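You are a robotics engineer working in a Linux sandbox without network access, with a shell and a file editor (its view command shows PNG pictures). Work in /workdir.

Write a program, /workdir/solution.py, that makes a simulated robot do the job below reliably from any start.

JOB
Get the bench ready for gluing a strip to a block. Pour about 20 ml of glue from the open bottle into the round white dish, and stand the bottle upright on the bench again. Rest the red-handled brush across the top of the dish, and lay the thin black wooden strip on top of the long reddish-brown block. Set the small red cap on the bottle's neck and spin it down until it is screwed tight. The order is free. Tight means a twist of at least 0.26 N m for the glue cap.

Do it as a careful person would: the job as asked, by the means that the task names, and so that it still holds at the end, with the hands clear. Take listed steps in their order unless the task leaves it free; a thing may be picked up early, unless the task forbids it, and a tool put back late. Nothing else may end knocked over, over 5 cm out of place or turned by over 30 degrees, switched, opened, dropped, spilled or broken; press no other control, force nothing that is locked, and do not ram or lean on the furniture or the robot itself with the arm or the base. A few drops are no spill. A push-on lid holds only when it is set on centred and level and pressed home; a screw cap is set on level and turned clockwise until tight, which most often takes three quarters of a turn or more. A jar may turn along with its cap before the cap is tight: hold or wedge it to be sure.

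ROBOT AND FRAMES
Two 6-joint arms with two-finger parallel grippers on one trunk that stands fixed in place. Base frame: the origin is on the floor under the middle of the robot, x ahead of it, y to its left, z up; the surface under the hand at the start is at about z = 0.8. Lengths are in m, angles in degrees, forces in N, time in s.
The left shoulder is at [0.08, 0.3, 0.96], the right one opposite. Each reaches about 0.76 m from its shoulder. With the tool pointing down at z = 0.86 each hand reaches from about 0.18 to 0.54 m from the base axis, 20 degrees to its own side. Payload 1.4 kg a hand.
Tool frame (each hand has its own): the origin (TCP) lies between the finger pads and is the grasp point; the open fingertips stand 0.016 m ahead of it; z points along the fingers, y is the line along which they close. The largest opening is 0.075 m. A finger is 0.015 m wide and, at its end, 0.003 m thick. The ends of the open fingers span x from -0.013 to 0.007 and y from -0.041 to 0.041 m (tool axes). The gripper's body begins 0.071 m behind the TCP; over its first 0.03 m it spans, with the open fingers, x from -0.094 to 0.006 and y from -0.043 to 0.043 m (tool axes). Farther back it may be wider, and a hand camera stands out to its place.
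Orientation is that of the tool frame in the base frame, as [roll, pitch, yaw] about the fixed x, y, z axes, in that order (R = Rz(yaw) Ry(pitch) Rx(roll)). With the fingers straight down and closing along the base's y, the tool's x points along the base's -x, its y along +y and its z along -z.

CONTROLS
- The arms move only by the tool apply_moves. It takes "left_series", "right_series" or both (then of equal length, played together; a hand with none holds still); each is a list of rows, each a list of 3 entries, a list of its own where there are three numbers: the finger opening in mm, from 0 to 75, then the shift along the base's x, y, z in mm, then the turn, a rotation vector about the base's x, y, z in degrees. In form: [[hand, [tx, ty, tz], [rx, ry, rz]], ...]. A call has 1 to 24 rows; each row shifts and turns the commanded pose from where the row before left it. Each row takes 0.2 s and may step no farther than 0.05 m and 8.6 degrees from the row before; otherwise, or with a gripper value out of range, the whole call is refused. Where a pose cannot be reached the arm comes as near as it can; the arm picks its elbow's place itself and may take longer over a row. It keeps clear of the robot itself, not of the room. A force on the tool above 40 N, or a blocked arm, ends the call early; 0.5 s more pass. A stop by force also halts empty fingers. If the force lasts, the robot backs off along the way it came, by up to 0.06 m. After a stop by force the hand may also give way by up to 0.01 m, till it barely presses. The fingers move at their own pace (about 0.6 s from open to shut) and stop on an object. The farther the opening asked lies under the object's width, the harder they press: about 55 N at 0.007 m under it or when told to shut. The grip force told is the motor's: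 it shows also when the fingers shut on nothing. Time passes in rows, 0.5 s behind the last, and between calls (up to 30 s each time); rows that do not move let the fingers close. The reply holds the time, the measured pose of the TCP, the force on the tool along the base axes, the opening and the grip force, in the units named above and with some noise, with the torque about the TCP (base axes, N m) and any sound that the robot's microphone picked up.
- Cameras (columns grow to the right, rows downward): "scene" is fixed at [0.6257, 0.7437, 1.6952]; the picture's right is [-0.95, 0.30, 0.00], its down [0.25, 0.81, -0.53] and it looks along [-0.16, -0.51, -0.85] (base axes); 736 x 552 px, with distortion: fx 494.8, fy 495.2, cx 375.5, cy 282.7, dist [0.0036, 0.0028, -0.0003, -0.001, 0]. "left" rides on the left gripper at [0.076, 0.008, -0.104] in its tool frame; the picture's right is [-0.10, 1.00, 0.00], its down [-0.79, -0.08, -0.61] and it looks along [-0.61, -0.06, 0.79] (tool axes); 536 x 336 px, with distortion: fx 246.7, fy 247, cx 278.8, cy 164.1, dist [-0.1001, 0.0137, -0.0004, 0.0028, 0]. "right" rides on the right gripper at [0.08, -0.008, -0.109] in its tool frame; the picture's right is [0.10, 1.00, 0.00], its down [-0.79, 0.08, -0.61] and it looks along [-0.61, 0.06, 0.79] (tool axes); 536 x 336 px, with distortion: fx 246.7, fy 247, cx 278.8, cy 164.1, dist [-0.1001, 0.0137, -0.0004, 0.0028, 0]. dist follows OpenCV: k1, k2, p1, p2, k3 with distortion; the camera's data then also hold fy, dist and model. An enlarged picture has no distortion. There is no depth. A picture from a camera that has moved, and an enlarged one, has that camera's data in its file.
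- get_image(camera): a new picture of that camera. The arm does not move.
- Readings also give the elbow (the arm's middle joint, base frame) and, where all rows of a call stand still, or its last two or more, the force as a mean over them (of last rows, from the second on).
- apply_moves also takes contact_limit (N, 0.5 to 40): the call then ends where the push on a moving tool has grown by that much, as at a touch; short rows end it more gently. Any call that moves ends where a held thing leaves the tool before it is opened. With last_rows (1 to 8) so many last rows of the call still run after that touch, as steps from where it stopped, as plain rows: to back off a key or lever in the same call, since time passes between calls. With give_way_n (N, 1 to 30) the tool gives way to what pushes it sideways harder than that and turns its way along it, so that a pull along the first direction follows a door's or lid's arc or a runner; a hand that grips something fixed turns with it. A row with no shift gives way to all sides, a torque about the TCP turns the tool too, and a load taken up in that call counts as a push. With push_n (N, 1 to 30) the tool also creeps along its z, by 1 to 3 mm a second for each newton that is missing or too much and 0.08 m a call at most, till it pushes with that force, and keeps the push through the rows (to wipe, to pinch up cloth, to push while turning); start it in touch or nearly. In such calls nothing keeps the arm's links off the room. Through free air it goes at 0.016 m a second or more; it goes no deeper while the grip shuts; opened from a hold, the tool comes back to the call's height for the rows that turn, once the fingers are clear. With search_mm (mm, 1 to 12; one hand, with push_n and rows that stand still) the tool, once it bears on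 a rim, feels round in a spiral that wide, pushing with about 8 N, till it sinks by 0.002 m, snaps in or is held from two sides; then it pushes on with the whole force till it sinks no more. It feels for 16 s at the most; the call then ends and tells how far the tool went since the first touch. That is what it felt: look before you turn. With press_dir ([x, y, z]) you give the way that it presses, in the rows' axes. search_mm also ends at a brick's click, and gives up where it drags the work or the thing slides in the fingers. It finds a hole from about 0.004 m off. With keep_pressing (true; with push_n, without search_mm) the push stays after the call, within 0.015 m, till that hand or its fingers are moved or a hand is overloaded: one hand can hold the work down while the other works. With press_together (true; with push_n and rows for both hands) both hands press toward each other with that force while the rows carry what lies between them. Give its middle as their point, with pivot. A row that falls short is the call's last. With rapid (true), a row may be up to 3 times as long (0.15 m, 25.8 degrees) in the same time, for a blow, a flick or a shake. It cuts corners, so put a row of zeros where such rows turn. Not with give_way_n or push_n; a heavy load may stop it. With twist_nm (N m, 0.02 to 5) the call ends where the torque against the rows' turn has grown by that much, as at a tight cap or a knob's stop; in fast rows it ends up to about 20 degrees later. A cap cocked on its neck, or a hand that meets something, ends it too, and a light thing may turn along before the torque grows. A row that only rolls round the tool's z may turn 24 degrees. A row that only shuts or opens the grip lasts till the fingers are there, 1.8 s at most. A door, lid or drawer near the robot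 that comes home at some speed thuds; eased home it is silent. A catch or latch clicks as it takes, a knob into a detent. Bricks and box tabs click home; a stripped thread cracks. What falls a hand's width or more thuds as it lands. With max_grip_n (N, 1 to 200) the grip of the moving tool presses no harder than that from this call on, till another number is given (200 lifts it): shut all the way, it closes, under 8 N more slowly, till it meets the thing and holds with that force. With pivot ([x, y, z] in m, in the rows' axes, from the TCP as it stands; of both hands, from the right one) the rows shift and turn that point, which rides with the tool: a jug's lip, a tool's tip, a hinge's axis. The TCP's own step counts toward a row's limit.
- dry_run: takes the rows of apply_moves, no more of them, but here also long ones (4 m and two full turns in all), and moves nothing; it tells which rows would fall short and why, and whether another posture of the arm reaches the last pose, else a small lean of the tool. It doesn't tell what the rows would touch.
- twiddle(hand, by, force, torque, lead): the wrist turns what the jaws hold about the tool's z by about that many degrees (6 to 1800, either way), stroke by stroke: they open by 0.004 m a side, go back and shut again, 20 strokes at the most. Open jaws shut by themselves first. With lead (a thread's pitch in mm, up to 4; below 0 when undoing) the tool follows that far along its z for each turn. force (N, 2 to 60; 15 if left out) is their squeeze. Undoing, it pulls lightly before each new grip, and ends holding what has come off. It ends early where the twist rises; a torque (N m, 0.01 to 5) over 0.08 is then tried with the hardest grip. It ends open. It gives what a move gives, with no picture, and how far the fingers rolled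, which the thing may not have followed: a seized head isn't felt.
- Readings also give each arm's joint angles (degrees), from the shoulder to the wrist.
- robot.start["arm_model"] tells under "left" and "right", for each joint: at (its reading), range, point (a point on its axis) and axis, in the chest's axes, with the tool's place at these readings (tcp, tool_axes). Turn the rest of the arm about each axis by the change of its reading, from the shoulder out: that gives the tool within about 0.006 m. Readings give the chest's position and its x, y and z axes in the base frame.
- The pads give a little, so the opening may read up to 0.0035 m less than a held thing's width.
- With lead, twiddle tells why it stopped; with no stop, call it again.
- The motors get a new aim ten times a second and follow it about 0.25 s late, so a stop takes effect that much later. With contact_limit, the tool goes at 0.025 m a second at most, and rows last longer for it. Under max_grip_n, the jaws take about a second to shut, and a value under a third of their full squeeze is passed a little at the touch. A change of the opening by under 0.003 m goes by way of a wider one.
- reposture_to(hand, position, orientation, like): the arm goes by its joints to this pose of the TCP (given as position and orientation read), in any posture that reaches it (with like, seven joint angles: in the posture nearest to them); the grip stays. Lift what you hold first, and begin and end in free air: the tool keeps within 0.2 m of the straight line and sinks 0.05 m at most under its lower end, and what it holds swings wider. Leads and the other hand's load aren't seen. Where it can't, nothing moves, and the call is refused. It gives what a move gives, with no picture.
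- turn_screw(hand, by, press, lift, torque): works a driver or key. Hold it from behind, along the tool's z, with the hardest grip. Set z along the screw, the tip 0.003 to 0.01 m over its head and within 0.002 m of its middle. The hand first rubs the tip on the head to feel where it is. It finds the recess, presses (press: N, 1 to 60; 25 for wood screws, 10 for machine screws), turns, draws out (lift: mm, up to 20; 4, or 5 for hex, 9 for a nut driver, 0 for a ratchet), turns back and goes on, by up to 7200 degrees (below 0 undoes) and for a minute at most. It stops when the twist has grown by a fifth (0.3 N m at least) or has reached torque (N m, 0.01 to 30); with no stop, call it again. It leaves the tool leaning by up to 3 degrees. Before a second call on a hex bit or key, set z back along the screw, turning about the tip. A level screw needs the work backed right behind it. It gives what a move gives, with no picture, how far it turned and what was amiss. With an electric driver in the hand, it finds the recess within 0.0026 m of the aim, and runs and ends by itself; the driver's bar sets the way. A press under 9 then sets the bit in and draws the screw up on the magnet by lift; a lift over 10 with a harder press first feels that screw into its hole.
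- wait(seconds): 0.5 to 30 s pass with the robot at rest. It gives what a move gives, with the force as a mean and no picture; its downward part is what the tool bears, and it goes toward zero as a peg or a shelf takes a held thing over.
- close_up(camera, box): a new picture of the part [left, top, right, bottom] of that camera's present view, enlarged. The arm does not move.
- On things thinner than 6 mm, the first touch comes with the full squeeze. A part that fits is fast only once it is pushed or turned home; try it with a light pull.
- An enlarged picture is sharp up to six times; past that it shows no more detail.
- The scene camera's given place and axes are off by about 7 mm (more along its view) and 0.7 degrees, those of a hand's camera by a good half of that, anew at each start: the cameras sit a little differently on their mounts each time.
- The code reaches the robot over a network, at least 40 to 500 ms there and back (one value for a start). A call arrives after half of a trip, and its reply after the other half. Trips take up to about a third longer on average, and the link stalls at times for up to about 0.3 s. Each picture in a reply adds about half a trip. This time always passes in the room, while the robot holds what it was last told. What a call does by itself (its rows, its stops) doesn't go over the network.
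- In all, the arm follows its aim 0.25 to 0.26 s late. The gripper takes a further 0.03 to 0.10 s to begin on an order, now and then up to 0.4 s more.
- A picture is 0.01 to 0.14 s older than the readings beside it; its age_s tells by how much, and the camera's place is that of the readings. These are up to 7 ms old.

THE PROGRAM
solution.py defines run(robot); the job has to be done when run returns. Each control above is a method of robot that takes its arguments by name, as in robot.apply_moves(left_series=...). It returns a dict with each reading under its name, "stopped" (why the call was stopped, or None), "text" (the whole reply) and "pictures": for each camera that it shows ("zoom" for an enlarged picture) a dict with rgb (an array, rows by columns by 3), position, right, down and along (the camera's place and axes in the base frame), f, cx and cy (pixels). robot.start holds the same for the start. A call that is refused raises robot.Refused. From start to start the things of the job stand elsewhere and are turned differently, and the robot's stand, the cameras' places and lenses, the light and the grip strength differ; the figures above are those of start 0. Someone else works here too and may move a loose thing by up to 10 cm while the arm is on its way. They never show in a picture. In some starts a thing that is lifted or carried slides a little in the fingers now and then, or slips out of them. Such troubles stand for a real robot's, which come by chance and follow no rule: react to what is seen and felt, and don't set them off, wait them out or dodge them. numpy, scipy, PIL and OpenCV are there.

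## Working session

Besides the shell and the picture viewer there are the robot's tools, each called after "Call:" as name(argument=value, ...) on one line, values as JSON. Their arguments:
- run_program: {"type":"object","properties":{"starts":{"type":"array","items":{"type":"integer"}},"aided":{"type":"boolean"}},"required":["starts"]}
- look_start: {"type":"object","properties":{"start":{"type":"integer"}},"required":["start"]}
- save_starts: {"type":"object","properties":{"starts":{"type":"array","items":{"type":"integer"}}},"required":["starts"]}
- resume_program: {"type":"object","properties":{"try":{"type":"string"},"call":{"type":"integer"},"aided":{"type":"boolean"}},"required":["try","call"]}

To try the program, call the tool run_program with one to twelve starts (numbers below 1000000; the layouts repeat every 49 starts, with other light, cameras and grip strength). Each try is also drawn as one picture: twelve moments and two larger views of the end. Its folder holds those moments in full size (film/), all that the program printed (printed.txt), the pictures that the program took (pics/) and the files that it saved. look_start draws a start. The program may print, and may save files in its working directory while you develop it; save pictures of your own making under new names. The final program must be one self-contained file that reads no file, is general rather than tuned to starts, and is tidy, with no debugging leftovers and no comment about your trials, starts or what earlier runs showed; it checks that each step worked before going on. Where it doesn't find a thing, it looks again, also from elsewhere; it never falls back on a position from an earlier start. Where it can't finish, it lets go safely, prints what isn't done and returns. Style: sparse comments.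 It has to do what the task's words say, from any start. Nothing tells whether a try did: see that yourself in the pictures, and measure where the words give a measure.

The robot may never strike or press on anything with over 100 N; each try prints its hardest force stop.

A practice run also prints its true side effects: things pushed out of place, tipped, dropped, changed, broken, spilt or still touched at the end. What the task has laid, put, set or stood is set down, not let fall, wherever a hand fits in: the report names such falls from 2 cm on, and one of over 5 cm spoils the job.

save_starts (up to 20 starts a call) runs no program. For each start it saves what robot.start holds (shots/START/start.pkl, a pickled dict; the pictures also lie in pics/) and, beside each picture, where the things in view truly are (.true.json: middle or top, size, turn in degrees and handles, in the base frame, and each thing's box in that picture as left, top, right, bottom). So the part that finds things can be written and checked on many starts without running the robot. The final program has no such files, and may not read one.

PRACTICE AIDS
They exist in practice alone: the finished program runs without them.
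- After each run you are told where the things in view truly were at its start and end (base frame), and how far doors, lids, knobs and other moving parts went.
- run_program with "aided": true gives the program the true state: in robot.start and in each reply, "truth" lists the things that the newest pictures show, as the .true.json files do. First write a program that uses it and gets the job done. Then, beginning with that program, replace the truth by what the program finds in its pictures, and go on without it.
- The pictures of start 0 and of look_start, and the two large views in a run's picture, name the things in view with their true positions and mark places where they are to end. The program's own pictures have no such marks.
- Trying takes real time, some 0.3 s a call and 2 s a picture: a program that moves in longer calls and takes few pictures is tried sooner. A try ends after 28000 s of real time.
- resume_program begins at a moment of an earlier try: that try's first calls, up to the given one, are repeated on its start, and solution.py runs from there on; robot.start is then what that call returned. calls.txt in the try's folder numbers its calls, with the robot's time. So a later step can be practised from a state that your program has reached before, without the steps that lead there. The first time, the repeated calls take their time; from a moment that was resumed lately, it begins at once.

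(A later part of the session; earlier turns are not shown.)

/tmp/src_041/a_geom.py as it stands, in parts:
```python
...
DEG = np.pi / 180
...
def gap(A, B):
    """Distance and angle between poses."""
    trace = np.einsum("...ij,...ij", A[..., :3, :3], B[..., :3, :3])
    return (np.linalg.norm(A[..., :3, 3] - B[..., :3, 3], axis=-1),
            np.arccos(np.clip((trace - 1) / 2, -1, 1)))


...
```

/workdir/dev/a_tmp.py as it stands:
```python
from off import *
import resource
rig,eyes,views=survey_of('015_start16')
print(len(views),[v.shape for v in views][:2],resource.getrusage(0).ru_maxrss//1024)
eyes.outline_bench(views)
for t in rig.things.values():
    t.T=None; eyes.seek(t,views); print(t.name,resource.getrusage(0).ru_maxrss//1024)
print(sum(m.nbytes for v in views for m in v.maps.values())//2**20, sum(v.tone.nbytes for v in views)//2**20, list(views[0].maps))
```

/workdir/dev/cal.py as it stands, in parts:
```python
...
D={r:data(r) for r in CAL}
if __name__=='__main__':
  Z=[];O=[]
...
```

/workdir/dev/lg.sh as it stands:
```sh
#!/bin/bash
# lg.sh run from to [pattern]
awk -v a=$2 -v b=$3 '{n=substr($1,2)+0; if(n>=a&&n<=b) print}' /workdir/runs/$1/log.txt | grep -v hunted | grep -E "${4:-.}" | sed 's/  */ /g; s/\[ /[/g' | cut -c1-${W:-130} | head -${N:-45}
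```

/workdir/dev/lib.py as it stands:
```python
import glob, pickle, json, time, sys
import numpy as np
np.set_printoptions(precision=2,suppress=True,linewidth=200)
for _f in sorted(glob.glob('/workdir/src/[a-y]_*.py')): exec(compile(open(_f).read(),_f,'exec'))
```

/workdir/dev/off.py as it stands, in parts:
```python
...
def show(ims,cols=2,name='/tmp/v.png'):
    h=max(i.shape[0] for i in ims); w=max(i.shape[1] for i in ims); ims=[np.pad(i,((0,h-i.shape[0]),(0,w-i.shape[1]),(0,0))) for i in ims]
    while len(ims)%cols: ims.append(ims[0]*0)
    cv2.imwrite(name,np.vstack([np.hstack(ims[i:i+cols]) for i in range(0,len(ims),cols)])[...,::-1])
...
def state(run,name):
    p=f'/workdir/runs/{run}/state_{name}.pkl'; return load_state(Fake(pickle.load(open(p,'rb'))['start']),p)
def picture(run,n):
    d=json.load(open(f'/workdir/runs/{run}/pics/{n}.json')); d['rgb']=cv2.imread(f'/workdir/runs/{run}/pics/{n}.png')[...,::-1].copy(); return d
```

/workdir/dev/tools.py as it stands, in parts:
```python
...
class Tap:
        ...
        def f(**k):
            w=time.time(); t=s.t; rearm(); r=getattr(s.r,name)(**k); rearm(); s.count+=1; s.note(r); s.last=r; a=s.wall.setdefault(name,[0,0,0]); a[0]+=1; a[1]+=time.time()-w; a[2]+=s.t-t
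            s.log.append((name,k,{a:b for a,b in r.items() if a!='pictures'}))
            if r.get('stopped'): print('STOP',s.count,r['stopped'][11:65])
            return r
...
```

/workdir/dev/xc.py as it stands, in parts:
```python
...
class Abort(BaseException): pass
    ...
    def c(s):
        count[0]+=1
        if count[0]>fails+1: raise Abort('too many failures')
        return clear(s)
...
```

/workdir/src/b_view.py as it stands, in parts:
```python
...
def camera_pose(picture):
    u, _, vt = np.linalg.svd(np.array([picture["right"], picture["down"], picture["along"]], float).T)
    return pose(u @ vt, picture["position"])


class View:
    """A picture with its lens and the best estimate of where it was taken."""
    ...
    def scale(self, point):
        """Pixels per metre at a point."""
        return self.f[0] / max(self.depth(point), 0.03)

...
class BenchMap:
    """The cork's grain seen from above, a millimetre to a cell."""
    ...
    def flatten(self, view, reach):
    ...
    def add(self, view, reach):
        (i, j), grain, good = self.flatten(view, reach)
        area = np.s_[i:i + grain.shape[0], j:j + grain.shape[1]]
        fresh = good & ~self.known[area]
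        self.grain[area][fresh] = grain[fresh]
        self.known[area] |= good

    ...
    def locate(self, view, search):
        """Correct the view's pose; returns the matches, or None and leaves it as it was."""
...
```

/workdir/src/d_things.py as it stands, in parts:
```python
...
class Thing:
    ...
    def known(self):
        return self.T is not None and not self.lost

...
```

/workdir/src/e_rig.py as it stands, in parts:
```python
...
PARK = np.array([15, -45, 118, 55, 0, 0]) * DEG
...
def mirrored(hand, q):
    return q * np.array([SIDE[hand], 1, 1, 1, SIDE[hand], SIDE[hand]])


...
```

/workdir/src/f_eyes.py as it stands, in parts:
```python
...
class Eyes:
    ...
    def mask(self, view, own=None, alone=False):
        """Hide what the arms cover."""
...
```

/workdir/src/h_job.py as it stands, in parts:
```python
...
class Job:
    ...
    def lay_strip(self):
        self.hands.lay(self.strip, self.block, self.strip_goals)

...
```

```bash
cd /workdir; W=330 N=30 dev/lg.sh 058_start156 0 39 | cut -c1-330; grep -c "not located" runs/058_start*/log.txt; grep -h survey runs/058_start*/log.txt | sed 's/  */ /g; s/\[ /[/g; s/ lean [0-9/]*//g' | cut -c1-230
```

```text
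[20 26s] survey bottle [3.2 -1.5 0. ] lean 0/0 | dish [-13.9 -8.7 0.5] lean 0/0 | block [3. -2.5 0. ] -0d lean 0/0 | brush [-2.4 -2.5 0. ] 1d lean 0/0 | cap [1.8 -1.1 0. ] lean 0/0 | strip [2.4 -2.7 0.5] -0d lean 0/0 | felt [1.8 0.1 0. ] 0d lean 0/0
[20 26s] BEGIN lay_strip
[24 46s] not located
[24 46s] confirm block 0.78 1.02 bare 0.01 [-11.2 -6.6 0. ] -0d lean 0/0 was [3. -2.5 0. ] -0d lean 0/0
[24 46s] confirm cap 1.00 0.79 bare 0.00 [-4.4 -19.7 0. ] lean 0/0 was [1.8 -1.1 0. ] lean 0/0
[24 46s] confirm strip 0.90 1.01 bare 0.01 [-4.6 -6.2 0.5] -1d lean 0/0 was [2.4 -2.7 0.5] -0d lean 0/0
[26 48s] not located
[28 50s] not located
[34 58s] not located
[34 58s] hold strip 0.98 change [-0.7 -0. -0.6] [0. 3. 0.] belief [2.3 -6.6 -0.5] -2d lean 0/0 w 0.0191
[34 58s] grasp right strip tilt 0 x 0 True [2.3 -6.6 -0.5] -2d lean 0/0 w 0.0191 drift [0. 0. 0.]
[37 61s] not located
[37 61s] hold strip 0.96 change [-0.4 -0.1 0.8] [-0. 1. 0.] belief [2.5 -6.7 0.4] -2d lean 0/1 w 0.0191
[39 66s] not located
[39 66s] hold strip 0.96 change [-0.1 -0.3 0.1] [-0. -0. -0.] belief [0.1 -2.4 -0.8] -1d lean 1/2 w 0.0191
[39 66s] confirm dish 0.42 0.82 bare 0.11 [-22.6 -14.9 0.5] lean 0/0 was [-13.9 -8.7 0.5] lean 0/0
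[39 66s] confirm block 1.00 1.02 bare 0.00 [-10.7 1.6 0. ] -2d lean 0/0 was [-11.2 -6.6 0. ] -0d lean 0/0
runs/058_start147/log.txt:2
runs/058_start149/log.txt:0
runs/058_start150/log.txt:0
runs/058_start151/log.txt:5
runs/058_start153/log.txt:3
runs/058_start154/log.txt:0
runs/058_start155/log.txt:0
runs/058_start156/log.txt:6
runs/058_start157/log.txt:0
runs/058_start159/log.txt:0
runs/058_start161/log.txt:5
runs/058_start162/log.txt:1
[22 26s] survey bottle [1.3 0.8 0. ] | dish [1.2 1.5 0.5] | block [2.3 1.1 0. ] -0d | brush [-1.2 1.9 0. ] 1d | cap [0.6 0.4 0. ] | strip [0.9 1. 0.5] -0d | felt [0.9 1.1 0. ] 0d
[19 25s] survey bottle [1.8 0.1 0. ] | dish [1.1 -0.2 0.5] | block [1. -0.1 0. ] 0d | brush [2.5 -0.2 0. ] 0d | cap [2.2 -0.1 0. ] | strip [1.6 0.2 0.5] 0d | felt [1.8 0.1 0. ] 0d
[21 28s] survey bottle [1.8 0.9 0. ] | dish [1.1 0.3 0.5] | block [1.9 0.9 0. ] 0d | brush [-2. -0.1 0. ] -0d | cap [1.5 0.1 0. ] | strip [1.7 0.1 0.5] 1d | felt [0.9 1. 0. ] 0d
[19 28s] survey bottle [2.3 0.1 0. ] | dish [1.4 -0.1 0.5] | block [1.6 0.1 0. ] 0d | brush [1.6 2.5 0. ] -0d | cap [2. -0. 0.] | strip [1.4 0.2 0.5] 0d | felt [1.2 0.2 0. ] -0d
[21 35s] survey bottle [3.1 -0.5 0. ] | dish [2. -0.7 0.5] | block [-2.6 0.1 0. ] 0d | brush [6.7 -1.6 0. ] 0d | cap [2.7 -0.2 0. ] | strip [2.3 -0.3 0.5] -0d | felt [2.5 -0.1 0. ] -0d
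[19 28s] survey bottle [2.5 -0.6 0. ] | dish [0.9 0.1 0.5] | block [1.2 0.3 0. ] 0d | brush [4.6 -3.2 0. ] 0d | cap [2. -0. 0.] | strip [1.3 0.4 0.5] 0d | felt [2. 0.5 0. ] 0d
[18 28s] survey bottle [2.3 -0.1 0. ] | dish [0.5 -0.4 0.5] | block [0.6 0.4 0. ] -0d | brush [3.9 -0.6 0. ] 0d | cap [1.9 0.3 0. ] | strip [1.2 0.7 0.5] -1d | felt [1.2 0.4 0. ] 0d
[20 26s] survey bottle [3.2 -1.5 0. ] | dish [-13.9 -8.7 0.5] | block [3. -2.5 0. ] -0d | brush [-2.4 -2.5 0. ] 1d | cap [1.8 -1.1 0. ] | strip [2.4 -2.7 0.5] -0d | felt [1.8 0.1 0. ] 0d
[19 33s] survey bottle [2.3 -1.1 0. ] | dish [1.1 -1.5 0.5] | block [1.2 -1. 0. ] 0d | brush [3.1 1.3 0. ] -1d | cap [2.2 -1. 0. ] | strip [1.6 -1.1 0.5] 0d | felt [2. -1.7 0. ] -1d
[19 26s] survey bottle [2.5 0.4 0. ] | dish [1.7 0.5 0.5] | block [2.8 0.6 0. ] -0d | brush [3.4 3. 0. ] 0d | cap [2.3 -0.2 0. ] | strip [2.1 0.5 0.5] 0d | felt [1.4 0.3 0. ] -0d
[19 26s] survey bottle [2.3 1.1 0. ] | dish [2.8 -0.2 0.5] | block [2.9 -0.2 0. ] 1d | brush [-0.3 -0.2 0. ] -0d | cap [2.2 -0.4 0. ] | strip [4.8 -2.3 0.5] -0d | felt [1.7 0.3 0. ] -0d
[22 27s] survey bottle [2.3 0.1 0. ] | dish [2.1 0.4 0.5] | block [3.1 0.3 0. ] 0d | brush [-2.6 -2. 0. ] 0d | cap [2.1 0.3 0. ] | strip [2.3 0.2 0.5] 1d | felt [2.3 0.6 0. ] 0d
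```

```bash
cd /workdir; cat src/b_view.py; cat dev/off.py
```

```text
# ---------------------------------------------------------------- pictures

def ramp(x, zero, one):
    return np.clip((x - zero) / (one - zero), 0, 1)


def sample(image, uv):
    flat = np.asarray(uv, np.float32).reshape(-1, 2)
    count = len(flat)
    flat = np.vstack([flat, np.zeros((-count % 512 or 512, 2), np.float32)]).reshape(-1, 512, 2)
    out = cv2.remap(image, flat, None, cv2.INTER_LINEAR, borderMode=cv2.BORDER_REPLICATE)
    return out.reshape((-1,) + image.shape[2:])[:count].reshape(uv.shape[:-1] + image.shape[2:])


def fill(shape, polygons):
    mask = np.zeros(shape, np.uint8)
    for polygon in polygons:
        points = np.clip(polygon, -2e4, 2e4).astype(np.float32)
        cv2.fillConvexPoly(mask, np.round(cv2.convexHull(points) * 8).astype(np.int32), 1, shift=3)
    return mask


def grow(mask, pixels):
    size = 2 * abs(int(pixels)) + 1
    kernel = cv2.getStructuringElement(cv2.MORPH_ELLIPSE, (size, size))
    return (cv2.dilate if pixels > 0 else cv2.erode)(mask.astype(np.uint8), kernel) > 0


def camera_pose(picture):
    u, _, vt = np.linalg.svd(np.array([picture["right"], picture["down"], picture["along"]], float).T)
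    return pose(u @ vt, picture["position"])


class View:
    """A picture with its lens and the best estimate of where it was taken."""

    def __init__(self, picture, T, cork=None):
        self.rgb = np.asarray(picture["rgb"])
        self.shape = self.rgb.shape[:2]
        self.f = np.array([picture["f"], picture.get("fy", picture["f"])], float)
        self.c = np.array([picture["cx"], picture["cy"]], float) - 0.5
        self.dist = np.array(picture.get("dist", np.zeros(5)), float)
        self.T = T
        self.hidden = np.zeros(self.shape, bool)
        self.located = False
        smooth = cv2.GaussianBlur(self.rgb.astype(np.float32), (0, 0), 0.8) + 4
        self.tone = np.dstack([np.log(smooth[..., 0] / smooth[..., 1]), np.log(smooth[..., 1] / smooth[..., 2]),
                               np.log(smooth.mean(-1))])
        self.cork = self.cork_tone() if cork is None else cork
        self.maps = {}

    def cork_tone(self):
        tone = self.tone[::3, ::3].reshape(-1, 3)
        tone = tone[(tone[:, 0] > 0.05) & (tone[:, 0] < 0.5) & (tone[:, 1] > 0.24) & (tone[:, 1] < 0.7)]
        return np.median(tone, 0) if len(tone) > 300 else np.array([0.27, 0.41, 4.6], np.float32)

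    def colour(self, name):
        """How much each pixel looks like a material, judged against the cork."""
        if name not in self.maps:
            self.maps[name] = COLOURS[name](*np.moveaxis(self.tone - self.cork, -1, 0)).astype(np.float32)
        return self.maps[name]

    def contrast(self):
        """The picture with its differences in hue from the cork raised above those in light."""
        if "contrast" not in self.maps:
            cork = unit(np.exp([self.cork[0], 0, -self.cork[1]]))
            self.maps["contrast"] = (self.rgb @ (4 * np.eye(3) - 3 * np.outer(cork, cork))).astype(np.float32)
        return self.maps["contrast"]

    def without(self, mask):
        view = copy.copy(self)
        view.hidden = self.hidden | mask
        return view

    def project(self, points):
        local = (np.asarray(points) - self.T[:3, 3]) @ self.T[:3, :3]
        depth = np.maximum(local[..., 2], 1e-3)
        x, y = local[..., 0] / depth, local[..., 1] / depth
        if self.dist.any():
            k1, k2, p1, p2, k3 = self.dist
            r2 = np.minimum(x * x + y * y, 3.0)
            k = 1 + r2 * (k1 + r2 * (k2 + r2 * k3))
            u, v = np.clip(x, -2, 2), np.clip(y, -2, 2)
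            x, y = x * k + 2 * p1 * u * v + p2 * (r2 + 2 * u * u), y * k + p1 * (r2 + 2 * v * v) + 2 * p2 * u * v
        return np.stack([x, y], -1) * self.f + self.c

    def rays(self, uv):
        xy = (np.asarray(uv, float).reshape(-1, 1, 2) - self.c) / self.f
        if self.dist.any():
            xy = cv2.undistortPoints(xy, np.eye(3), self.dist)
        return np.c_[xy[:, 0], np.ones(len(xy))]

    def inside(self, uv, border=1):
        return ((uv >= border) & (uv <= np.array(self.shape[::-1]) - 1 - border)).all(-1)

    def shows(self, uv, border=1):
        pixel = np.clip(np.round(uv), 0, np.array(self.shape[::-1]) - 1).astype(int)
        return self.inside(uv, border) & ~self.hidden[pixel[..., 1], pixel[..., 0]]

    def depth(self, points):
        return (points - self.T[:3, 3]) @ self.T[:3, 2]

    def scale(self, point):
        """Pixels per metre at a point."""
        return self.f[0] / max(self.depth(point), 0.03)

    def frame(self, points):
        """A box in the picture's shape that holds the points, enlarged six times at most."""
        uv, size = self.project(points), np.array(self.shape[::-1])
        half = size * np.clip((np.ptp(uv, axis=0) / size).max(), 1 / 6, 1) / 2
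        middle = np.clip((uv.min(0) + uv.max(0)) / 2, half, size - half)
        return np.r_[middle - half, middle + half].round().astype(int).tolist()


def on_plane(T, rays, z=BENCH):
    d = rays @ T[:3, :3].T
    return T[:3, 3] + d * ((z - T[2, 3]) / np.minimum(d[:, 2], -1e-3))[:, None]


COLOURS = {
    "cork": lambda a, b, l: ramp(abs(a), 0.13, 0.07) * ramp(b, -0.22, -0.12) * ramp(b, 0.3, 0.2),
    "red": lambda a, b, l: np.maximum(ramp(a, 0.16, 0.36) * ramp(b, -0.05, -0.14), ramp(a, 0.38, 0.55)),
    "maroon": lambda a, b, l: ramp(a, -0.17, -0.07) * ramp(a, 0.45, 0.32) * ramp(b, -0.2, -0.3),
    "ebony": lambda a, b, l: ramp(a, -0.04, -0.13) * ramp(b, -0.14, -0.26) * ramp(l, 1.1, 0.6),
    "shade": lambda a, b, l: ramp(l, -0.7, -1.1),
    "black": lambda a, b, l: ramp(a, -0.02, -0.1) * ramp(b, -0.08, -0.18) * ramp(l, -0.1, -0.5),
    "grey": lambda a, b, l: ramp(a, -0.06, -0.15) * ramp(a, -0.5, -0.42) * ramp(b, -0.12, -0.22),
    "label": lambda a, b, l: ramp(a, -0.035, -0.095),
    "cream": lambda a, b, l: ramp(a, -0.04, -0.1) * ramp(a, -0.36, -0.26) * ramp(b, -0.26, -0.16),
    "gloss": lambda a, b, l: np.maximum(COLOURS["red"](a, b, l), 0.6 * ramp(b, -0.2, -0.32)),
    "neck": lambda *tone: np.maximum(COLOURS["cream"](*tone), COLOURS["red"](*tone)),
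}


class BenchMap:
    """The cork's grain seen from above, a millimetre to a cell."""
    ORIGIN, CELL, SHAPE = np.array([0.1, -0.8]), 0.001, (900, 1720)
    HALF = 17

    def __init__(self):
        self.grain = np.zeros(self.SHAPE, np.float32)
        self.known = np.zeros(self.SHAPE, bool)

    def flatten(self, view, reach):
        height, width = view.shape
        u, v = mesh(np.linspace(0, width - 1, 12), np.linspace(0, height - 1, 12))
        seen = on_plane(view.T, view.rays(np.c_[u, v]))[:, :2]
        seen = np.clip(seen, view.T[:2, 3] - reach, view.T[:2, 3] + reach)
        low = np.clip((seen.min(0) - self.ORIGIN) / self.CELL, 0, np.array(self.SHAPE) - 60).astype(int)
        high = np.clip((seen.max(0) - self.ORIGIN) / self.CELL, low + 60, self.SHAPE).astype(int)
        i, j = np.mgrid[low[0]:high[0], low[1]:high[1]]
        points = np.dstack([self.ORIGIN[0] + i * self.CELL, self.ORIGIN[1] + j * self.CELL, np.full(i.shape, BENCH)])
        uv = view.project(points).astype(np.float32)
        away = points - view.T[:3, 3]
        distance = np.linalg.norm(away, axis=-1)
        good = view.inside(uv) & (distance < reach) & (-away[..., 2] > 0.24 * distance)
        cork = cv2.GaussianBlur(view.colour("cork") * ~view.hidden, (0, 0), 1)
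        weight = grow(good & (cv2.remap(cork, uv, None, cv2.INTER_LINEAR) > 0.6), -3).astype(np.float32)
        fine = max(view.scale(points[good].mean(0)) * self.CELL if good.any() else 1, 0.6)
        light = cv2.GaussianBlur(np.log(view.rgb.sum(-1, dtype=np.float32) + 10), (0, 0), 0.5 * fine)
        light = cv2.remap(light, uv, None, cv2.INTER_LINEAR)

        def mean(image, sigma):
            return cv2.GaussianBlur(image * weight, (0, 0), sigma) / (cv2.GaussianBlur(weight, (0, 0), sigma) + 1e-3)
        grain = mean(light, 1) - mean(light, 5)
        return low, grain / (np.sqrt(mean(grain * grain, 7)) + 2e-3) * weight, weight > 0

    def add(self, view, reach):
        (i, j), grain, good = self.flatten(view, reach)
        area = np.s_[i:i + grain.shape[0], j:j + grain.shape[1]]
        fresh = good & ~self.known[area]
        self.grain[area][fresh] = grain[fresh]
        self.known[area] |= good

    def match(self, view, search):
        """Rays of the view and the map's points that show the same grain."""
        low, grain, good = self.flatten(view, 0.5)
        h, far = self.HALF, self.HALF + search
        cover = cv2.blur(good.astype(np.float32), (2 * h + 1, 2 * h + 1), borderType=cv2.BORDER_CONSTANT)
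        stride = int(np.clip(np.sqrt((cover > 0.8).sum() / 90), 9, 40))
        pairs = []
        for i, j in np.argwhere(cover[::stride, ::stride] > 0.8) * stride:
            m, n = low + (i, j)
            if min(i, j) < h or i + h >= good.shape[0] or j + h >= good.shape[1]:
                continue
            if min(m, n) < far or m + far >= self.SHAPE[0] or n + far >= self.SHAPE[1]:
                continue
            c = cv2.matchTemplate(self.grain[m - far:m + far + 1, n - far:n + far + 1] + 1e-2,
                                  grain[i - h:i + h + 1, j - h:j + h + 1], cv2.TM_CCORR_NORMED)
            _, peak, _, (x, y) = cv2.minMaxLoc(c)
            if peak > 0.5 and 0 < x < 2 * search and 0 < y < 2 * search:
                dy = 0.5 * (c[y - 1, x] - c[y + 1, x]) / min(c[y - 1, x] - 2 * peak + c[y + 1, x], -1e-6)
                dx = 0.5 * (c[y, x - 1] - c[y, x + 1]) / min(c[y, x - 1] - 2 * peak + c[y, x + 1], -1e-6)
                pairs.append([m, n, m + y + dy - search, n + x + dx - search])
        if len(pairs) < 10:
            return None
        here, there = (self.ORIGIN + np.array(pairs).reshape(-1, 2, 2) * self.CELL).transpose(1, 0, 2)
        inliers = cv2.findHomography(here, there, cv2.RANSAC, 0.0025 if search > 8 else 0.001, maxIters=4000)[1]
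        if inliers is None or inliers.sum() < max(10, 0.3 * len(here)):
            return None
        keep = inliers[:, 0] > 0
        here, there = (np.c_[p[keep], np.full(keep.sum(), BENCH)] for p in (here, there))
        rays = (here - view.T[:3, 3]) @ view.T[:3, :3]
        return rays / rays[:, 2:], there

    def locate(self, view, search):
        """Correct the view's pose; returns the matches, or None and leaves it as it was."""
        guess = view.T
        trust = np.repeat([0.2 / (search * self.CELL), 0.07 / (search * self.CELL)], 3)
        for radius in (search, 5) if search < 20 else (search, 8, 4):
            found = self.match(view, radius)
            if found is None:
                view.T = guess
                return None
            rays, points = found
            fit = least_squares(lambda x: np.r_[(on_plane(guess @ nudge(x), rays) - points)[:, :2].ravel() * 1e3,
                                                x * trust * 10], np.zeros(6), x_scale=0.01, loss="soft_l1", f_scale=0.5)
            view.T = guess @ nudge(fit.x)
        view.located = True
        return found


from lib import *
exec(open('/workdir/dev/tools.py').read())
class Fake:
    Refused=Exception
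    def __init__(s,start): s.start=start
def truth_of(S):
    out={}
    for f in glob.glob(f'/workdir/shots/{S}/pics/000_*.true.json'):
        for t in json.load(open(f))['things']: out[NM.get(t['name'],t['name'])]=t
    return out
def world(S):
    st=pickle.load(open(f'/workdir/shots/{S}/start.pkl','rb')); tap=Tap(Fake(st)); tap.truth=truth_of(S); rig=Rig(tap); use_truth(rig)
    for a in rig.arms.values(): a.reading=mirrored(a.hand,PARK)
    return rig
def loadview(run,name,key):
    d=pickle.load(open(f'/workdir/runs/{run}/{name}.pkl','rb'))[key]
    v=View(dict(rgb=d['rgb'],f=d['f'][0],fy=d['f'][1],cx=d['c'][0]+.5,cy=d['c'][1]+.5,dist=d['dist']),d['T'],d['cork'])
    v.hidden=np.unpackbits(d['hidden'])[:v.shape[0]*v.shape[1]].reshape(v.shape)>0; return v
def load(run,name): return pickle.load(open(f'/workdir/runs/{run}/{name}.pkl','rb'))
def outline(im,view,th,T,c=(0,255,255),s=1):
    for _,part in th.parts:
        cv2.polylines(im,[np.round((cv2.convexHull(view.project(carry(T,part)).astype(np.float32))+.5)*s*8-4).astype(np.int32)],True,c,1,cv2.LINE_AA,3)
def circle(im,view,T,r,z,c=(0,255,255),s=1):
    uv=view.project(carry(T,lathe((r,z),count=60)))
    for u in (uv+.5)*s-.5: cv2.circle(im,tuple(np.round(u*8).astype(int).tolist()),6,c,-1,cv2.LINE_AA,3)
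def big(view,s=2): return cv2.resize(view.rgb,None,fx=s,fy=s,interpolation=cv2.INTER_CUBIC)
def show(ims,cols=2,name='/tmp/v.png'):
    h=max(i.shape[0] for i in ims); w=max(i.shape[1] for i in ims); ims=[np.pad(i,((0,h-i.shape[0]),(0,w-i.shape[1]),(0,0))) for i in ims]
    while len(ims)%cols: ims.append(ims[0]*0)
    cv2.imwrite(name,np.vstack([np.hstack(ims[i:i+cols]) for i in range(0,len(ims),cols)])[...,::-1])
CAL=[f'015_start{k}' for k in [1,7,12,*range(16,25)]]
RUNS=[f'007_start{k}' for k in (0,2,3)]+[f'014_start{k}' for k in range(4,16) if k not in(7,12)]+CAL
def survey_of(run):
    rig,eyes=load_state(Fake(pickle.load(open(f'/workdir/runs/{run}/state_survey.pkl','rb'))['start']),f'/workdir/runs/{run}/state_survey.pkl')
    return rig,eyes,[loadview(run,os.path.basename(f)[:-4],'v') for f in sorted(glob.glob(f'/workdir/runs/{run}/view*.pkl'))]
def align(A,B):
    a,b=A.mean(0),B.mean(0); H=(A-a).T@(B-b); t=np.arctan2(H[0,1]-H[1,0],H[0,0]+H[1,1]); R=rz(t); return pose(R,np.r_[b,0]-R@np.r_[a,0])
def state(run,name):
    p=f'/workdir/runs/{run}/state_{name}.pkl'; return load_state(Fake(pickle.load(open(p,'rb'))['start']),p)
def picture(run,n):
    d=json.load(open(f'/workdir/runs/{run}/pics/{n}.json')); d['rgb']=cv2.imread(f'/workdir/runs/{run}/pics/{n}.png')[...,::-1].copy(); return d
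```

```bash
cd /workdir/dev; ls ../runs/058_start156/pics | head -40 | tr '\n' ' '; cat > /tmp/a.py <<'E'
from off import *
import glob
run='058_start156'
rig,eyes=state(run,'20_lay_strip')
for a in rig.arms.values(): print(a.hand,a.offset/DEG,a.base*1000)
fs=sorted(glob.glob(f'/workdir/runs/{run}/pics/*_right.png'))[:9]
print([os.path.basename(f) for f in fs])
show([cv2.imread(f)[...,::-1] for f in fs],3)
E
cp /tmp/a.py a_tmp.py; python a_tmp.py
```

```text
000_left.json 000_left.png 000_right.json 000_right.png 000_scene.json 000_scene.png 002_zoom.json 002_zoom.png 003_zoom.json 003_zoom.png 004_zoom.json 004_zoom.png 005_zoom.json 005_zoom.png 008_left.json 008_left.png 009_right.json 009_right.png 011_left.json 011_left.png 012_right.json 012_right.png 015_left.json 015_left.png 016_right.json 016_right.png 018_left.json 018_left.png 019_right.json 019_right.png 022_left.json 022_left.png 023_right.json 023_right.png 028_right.json 028_right.png 031_right.json 031_right.png 033_right.json 033_right.png left [ 0.59  0.28  0.19 -0.65  0.96  0.34] [-1.58 -1.26  4.41]
right [0. 0. 0. 0. 0. 0.] [0. 0. 0.]
['000_right.png', '009_right.png', '012_right.png', '016_right.png', '019_right.png', '023_right.png', '028_right.png', '031_right.png', '033_right.png']
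```

View /tmp/v.png

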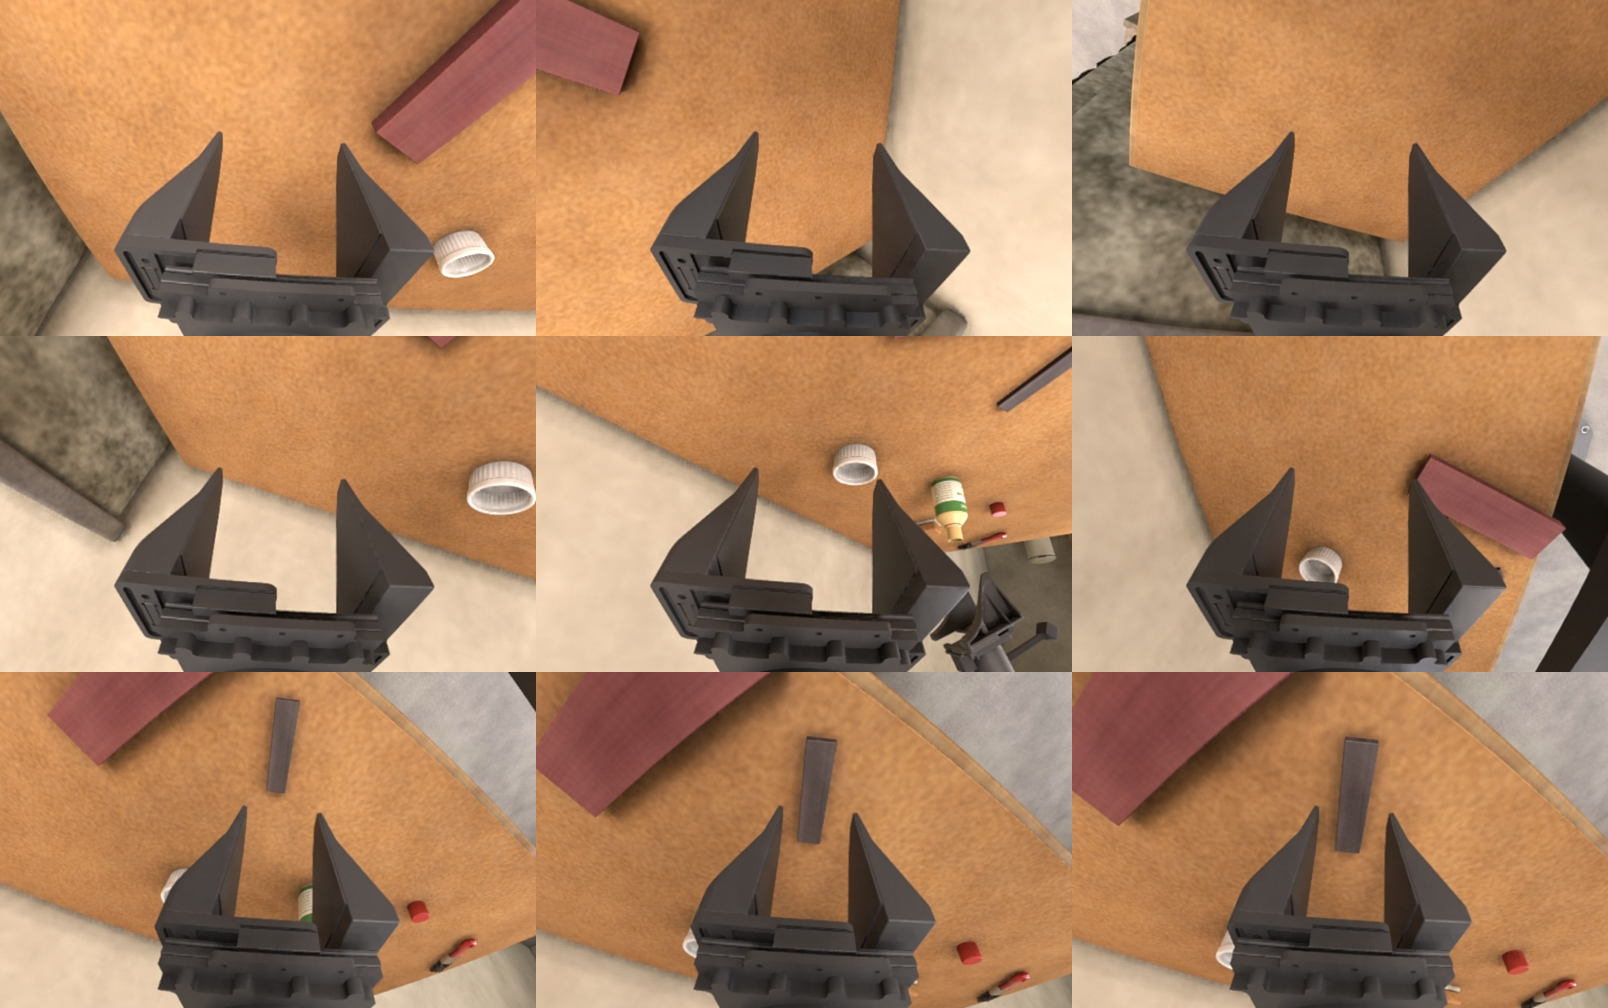

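```bash
cd /workdir/dev; cat lib.py | head -20; cat > sv.py <<'E'
from off import *
import glob,sys
def replay(run):
    P=f'/workdir/runs/{run}/pics/'
    names=sorted(os.path.basename(f)[:-4] for f in glob.glob(P+'*.png'))
    sc=picture(run,'000_scene'); ov=View(sc,camera_pose(sc))
    tiles=[];shots=[]
    for n in names:
        if n.startswith('000'): continue
        if n.endswith('zoom') and not shots: p=picture(run,n); tiles.append(View(p,camera_pose(p),ov.cork))
        elif n.endswith(('left','right')) and len(shots)<10: p=picture(run,n); shots.append((n,View(p,camera_pose(p))))
    rig,eyes=state(run,[os.path.basename(f)[6:-4] for f in glob.glob(f'/workdir/runs/{run}/state_*lay_strip.pkl')][0])
    eyes.calibrated=False
    for a in rig.arms.values():
        a.reading=mirrored(a.hand,PARK); a.offset=np.zeros(6); a.base=np.zeros(3); a.width=.075; a.held=None
    for t in tiles: eyes.mask(t)
    for n,v in shots: eyes.mask(v,rig.arms[n[4:]],alone=True)
    return rig,eyes,tiles,shots
if __name__=='__main__':
  for run in sys.argv[1:]:
    rig,eyes,tiles,shots=replay(run)
    m=BenchMap()
    for t in tiles: m.add(t,2.0)
    out=[]
    for n,v in shots:
        T=v.T; f=m.locate(v,60); out.append(f"{n[4]}:{len(f[0]) if f else '-'}"+(f"({gap(T,v.T)[0]*1000:.0f}mm {gap(T,v.T)[1]/DEG:.1f})" if f else ''))
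    print(run,' '.join(out[0::2]),'|',' '.join(out[1::2]))
E
python sv.py $(ls ../runs | grep ^058)
```

```text
import glob, pickle, json, time, sys
import numpy as np
np.set_printoptions(precision=2,suppress=True,linewidth=200)
for _f in sorted(glob.glob('/workdir/src/[a-y]_*.py')): exec(compile(open(_f).read(),_f,'exec'))
058_start147 l:92(5mm 0.7) l:89(5mm 0.7) l:80(8mm 1.0) l:83(9mm 0.7) l:77(10mm 0.3) | r:92(13mm 3.3) r:90(18mm 3.8) r:93(20mm 4.7) r:95(14mm 3.4) r:94(13mm 4.2)
058_start149 l:86(13mm 2.0) l:89(10mm 2.0) l:90(10mm 2.0) l:85(13mm 2.7) l:85(11mm 2.7) | r:84(18mm 2.9) r:94(13mm 2.4) r:95(11mm 2.7) r:82(13mm 2.8) r:91(14mm 2.9)
058_start150 l:35(10mm 3.1) l:33(10mm 3.1) l:47(9mm 3.3) l:43(13mm 3.4) l:36(12mm 3.3) | r:86(22mm 4.8) r:73(21mm 3.8) r:84(21mm 3.0) r:70(23mm 4.1) r:72(15mm 3.3)
058_start151 l:67(13mm 2.1) l:54(14mm 2.4) l:60(13mm 1.7) l:82(13mm 1.6) l:92(11mm 1.6) | r:85(13mm 1.8) r:83(16mm 2.0) r:91(18mm 2.3) r:86(19mm 2.1) r:80(18mm 2.0)
058_start153 l:53(9mm 2.4) l:61(12mm 2.3) l:66(9mm 1.9) l:59(10mm 1.9) l:57(7mm 2.3) | r:- r:- r:22(9mm 2.6) r:47(6mm 3.0) r:25(4mm 3.0)
058_start154 l:80(29mm 6.4) l:44(13mm 6.5) l:74(11mm 6.0) l:93(18mm 6.2) l:90(22mm 6.3) | r:90(25mm 4.9) r:95(25mm 4.6) r:93(20mm 3.8) r:93(15mm 4.9) r:95(13mm 4.4)
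058_start155 l:89(29mm 8.1) l:88(24mm 8.1) l:92(8mm 7.7) l:83(6mm 7.8) l:93(14mm 8.0) | r:72(20mm 2.5) r:74(18mm 2.3) r:75(21mm 2.0) r:86(28mm 2.1) r:91(25mm 1.9)
058_start156 l:60(18mm 0.8) l:74(19mm 1.3) l:60(19mm 1.3) l:28(14mm 1.1) l:53(12mm 1.9) | r:- r:- r:- r:- r:-
058_start157 l:86(2mm 3.9) l:89(8mm 3.4) l:83(14mm 3.1) l:94(18mm 3.2) l:97(15mm 2.4) | r:- r:- r:19(4mm 2.3) r:44(9mm 2.5) r:16(9mm 1.8)
058_start159 l:53(13mm 2.3) l:44(9mm 2.2) l:50(10mm 2.8) l:78(10mm 2.5) l:72(6mm 2.6) | r:87(20mm 2.9) r:92(14mm 3.4) r:85(13mm 3.7) r:85(22mm 3.6) r:93(23mm 3.8)
058_start161 l:79(16mm 1.8) l:83(16mm 1.8) l:80(16mm 2.1) l:84(15mm 1.6) l:80(18mm 2.1) | r:13(7mm 1.3) r:- r:26(10mm 1.4) r:44(13mm 1.9) r:30(13mm 1.5)
058_start162 l:87(27mm 4.4) l:91(24mm 3.8) l:83(21mm 3.3) l:88(16mm 4.3) l:86(17mm 3.9) | r:84(28mm 1.6) r:83(26mm 1.4) r:93(30mm 1.6) r:93(29mm 1.5) r:88(28mm 1.3)
```

```bash
cd /workdir/dev; cat > a_tmp.py <<'E'
from sv import *
ims=[]
for run,k in (('058_start156',1),('058_start156',0),('058_start157',1),('058_start155',1)):
    rig,eyes,tiles,shots=replay(run)
    m=BenchMap()
    for t in tiles: m.add(t,2.0)
    n,v=shots[k]
    low,g,good=m.flatten(v,0.5)
    ii,jj=np.nonzero(good); c=int(np.median(ii)),int(np.median(jj))
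    a=np.pad(g,150)[c[0]:c[0]+300,c[1]:c[1]+300]; b=m.grain[low[0]+c[0]-150:low[0]+c[0]+150,low[1]+c[1]-150:low[1]+c[1]+150]
    print(run,n,low+c,[round(t.scale(np.array([.4,-.3,.8]))) for t in tiles],v.T[:3,3])
    for x in (a,b): ims.append(np.repeat(cv2.resize(np.clip(128+50*x,0,255).astype(np.uint8),None,fx=1.3,fy=1.3)[...,None],3,2))
show(ims,4)
E
python a_tmp.py
```

```text
058_start156 009_right [496 517] [1081, 1085, 1081, 1080] [ 0.43 -0.2   1.09]
058_start156 008_left [ 520 1070] [1081, 1085, 1081, 1080] [0.43 0.2  1.09]
058_start157 009_right [527 534] [1928, 1927, 1929] [ 0.43 -0.21  1.09]
058_start155 007_right [521 530] [1289, 1290] [ 0.43 -0.2   1.09]
```

View /tmp/v.png

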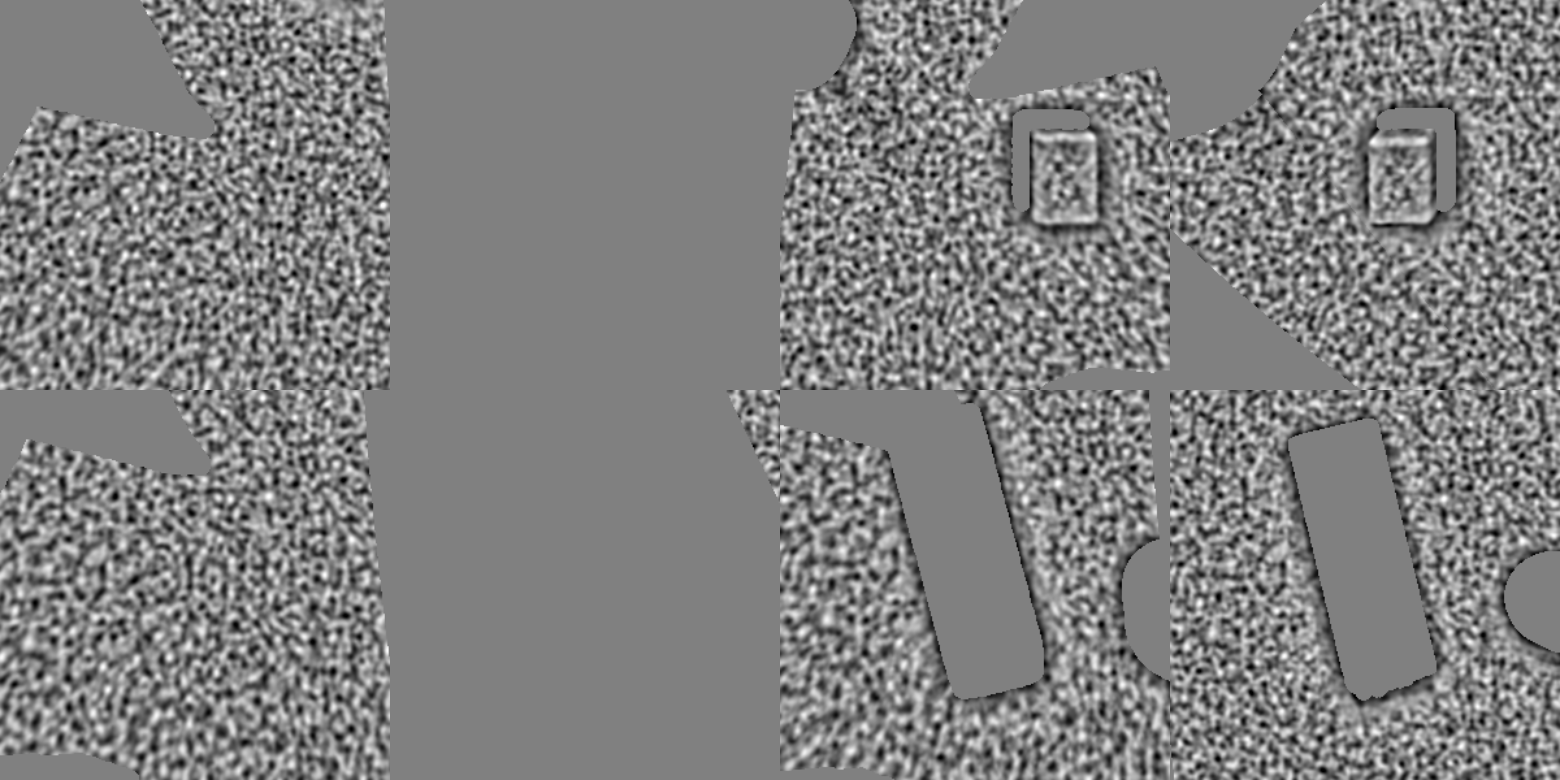

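```bash
cd /workdir/dev; cat > a_tmp.py <<'E'
from sv import *
ims=[]
for run in ('058_start156','058_start157'):
    rig,eyes,tiles,shots=replay(run)
    m=BenchMap()
    for t in tiles: m.add(t,2.0)
    sc=picture(run,'000_scene'); print(sc['position'],sc['along'],sc['f'])
    ims.append(sc['rgb']); ims.append(np.repeat(cv2.resize(m.known.astype(np.uint8)*255,(736,385))[...,None],3,2))
show(ims,2)
E
python a_tmp.py
```

```text
[-0.3733, 1.107, 2.207] [0.4299, -0.5448, -0.72] 750.2
[0.7526, -0.4828, 1.5975] [-0.3126, 0.6585, -0.6845] 750.2
```

View /tmp/v.png

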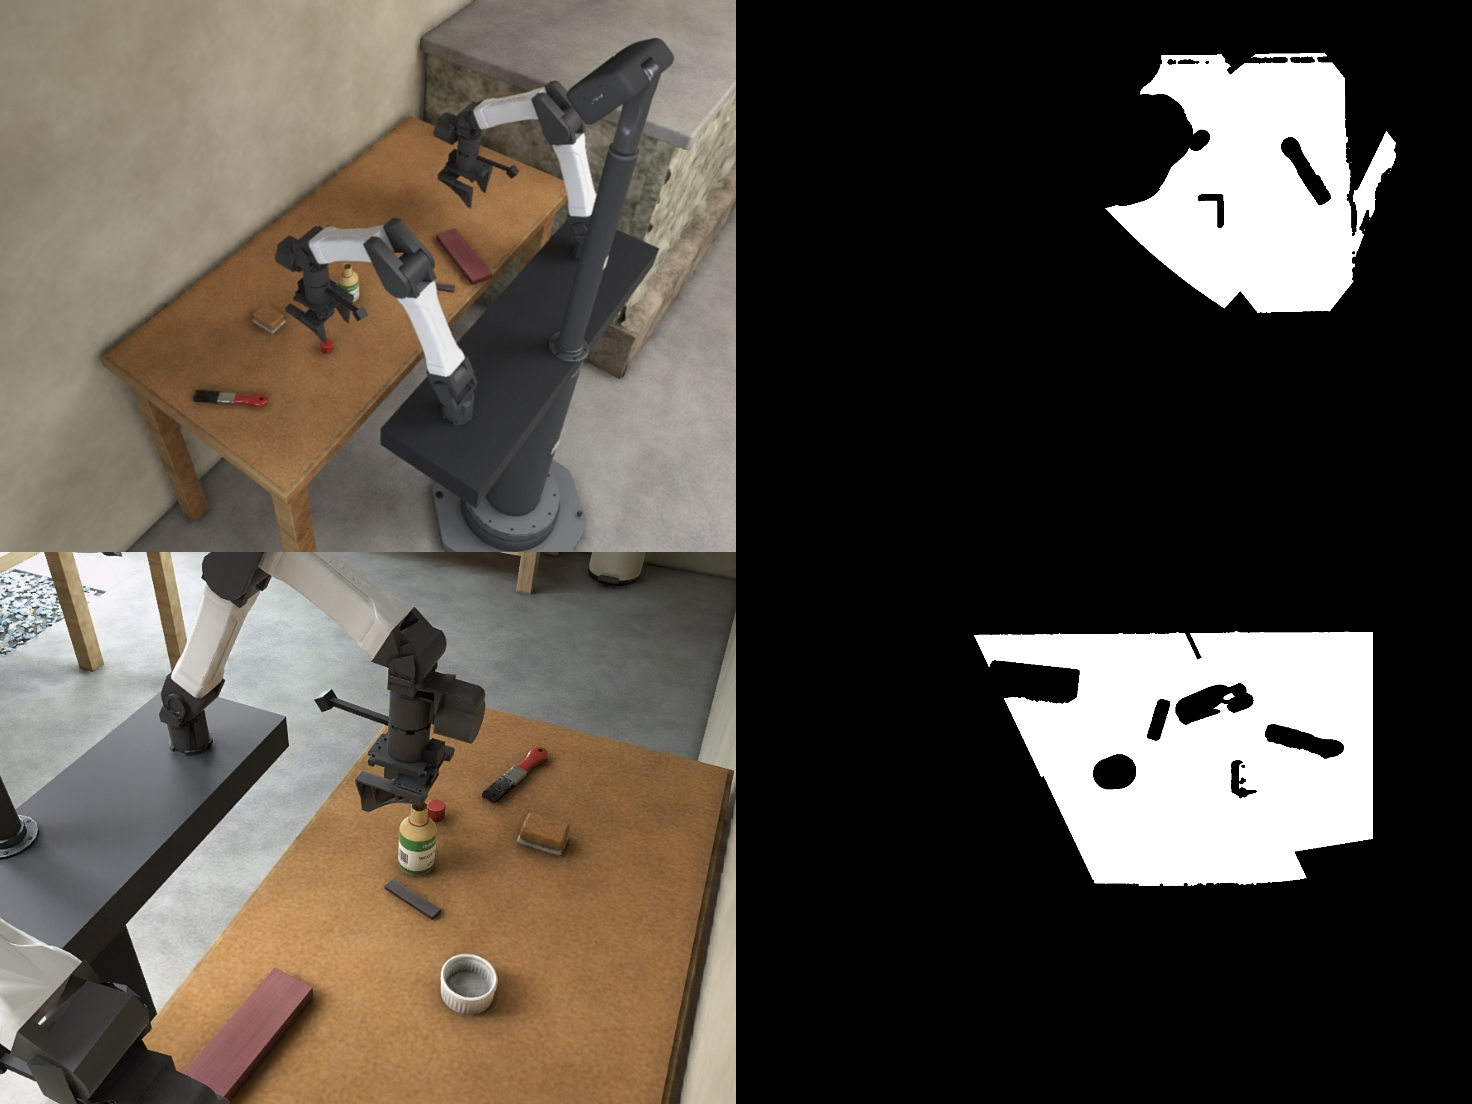

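```bash
cd /workdir; W=170 N=50 dev/lg.sh 058_start151 45 140 | cut -c1-170; grep -n "" runs/058_start151/calls.txt | sed -n '100,104p'
```

```text
[51 87s] hold bottle 0.92 change [-1.2 -0.7 1.3] [-0. 1. 0.] belief [3.2 2. 0. ] lean 0/1 w 0.0512
[51 87s] grasp right bottle tilt 35 x 2 True [3.2 2. 0. ] lean 0/1 w 0.0512 drift [1. -1.2 0.6]
[55 93s] hold bottle 0.88 change [-0.1 -0. -0. ] [0. 0. -0.] belief [3. 1. 0.2] lean 1/0 w 0.0512
[57 98s] hold bottle 0.81 change [0.3 0.3 0.2] [0. -1. -0.] belief [1.7 1.5 -0.2] lean 0/1 w 0.0512
[60 103s] lowered [0.8 0.3 -0.3] [1.8 0.3 -0.3] lean 0/1
[64 108s] released right
[76 128s] hold bottle 0.79 change [0.6 0.2 0. ] [0. -0. -0.] belief [2.1 1. 0. ] lean 0/0 w 0.0519
[76 128s] grasp right bottle tilt -55 x 1 True [2.1 1. 0. ] lean 0/0 w 0.0519 drift [-2.4 2.3 -0.1]
[78 131s] hold bottle 0.89 change [-1.8 1.4 -24.5] [1. 1. -1.] belief [3. 1.3 24.1] lean 1/2 w 0.0513
[78 131s] FAILED pour the bottle has slid in the fingers
[82 136s] released right
[84 143s] BEGIN pour
[97 163s] hold bottle 0.79 change [0.5 -0.3 -0. ] [-0. -0. 0.] belief [1.6 0.8 0. ] lean 0/0 w 0.051
[97 163s] grasp right bottle tilt -55 x 1 True [1.6 0.8 0. ] lean 0/0 w 0.051 drift [-2.9 2.6 -1.1]
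[100 167s] hold bottle 0.76 change [0.4 0.7 0.2] [0. -0. 0.] belief [1.6 1.1 0.5] lean 0/0 w 0.051
[101 167s] hold bottle 0.76 change [-0. 0. -0.] [0. 0. 0.] belief [1.5 1.4 -0.3] lean 1/0 w 0.051
[103 172s] FAILED pour a move was stopped: stopped in row 8 (right hand): the held thing left the tool; the commanded pose is now the measured one
[105 172s] seek bottle True [1.3 -1.5 0. ] lean 0/0
[108 178s] released right
[110 184s] BEGIN pour
[123 204s] hold bottle 0.74 change [0.5 1.2 0.1] [1. -0. 0.] belief [1.8 0.5 0. ] lean 0/0 w 0.0522
[123 204s] grasp right bottle tilt -55 x 0 True [1.8 0.5 0. ] lean 0/0 w 0.0522 drift [-2.4 2.4 -0.5]
[126 208s] hold bottle 0.78 change [0.1 0.1 0. ] [0. -0. 0.] belief [1.7 1.1 0.3] lean 1/1 w 0.0522
[127 208s] hold bottle 0.78 change [0. 0.1 -0. ] [0. -0. 0.] belief [1.8 1.2 0.4] lean 1/1 w 0.0522
[130 218s] hold bottle 0.85 change [-0.5 1.3 -1.5] [2. 0. -0.] belief [1.1 1.6 0.7] lean 49/48 w 0.0522
[134 224s] glue 0.0 tilt 47.5 [2.3 0.6 0.1] lean 47/48
[136 228s] hold bottle 0.77 change [-0.3 -0.4 -0.3] [-0. 0. 0.] belief [1.9 0.8 0.4] lean 66/66 w 0.0522
[138 231s] glue 0.0 tilt 77.6 [2.1 -0.5 0.3] lean 78/78
[140 232s] glue 0.0 tilt 79.7 [1.7 -0.9 0.4] lean 80/80
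100:100 167.3 s get_image
101:101 168.0 s get_image
102:102 171.0 s apply_moves
103:103 172.3 s wait
104:104 172.5 s get_image
```

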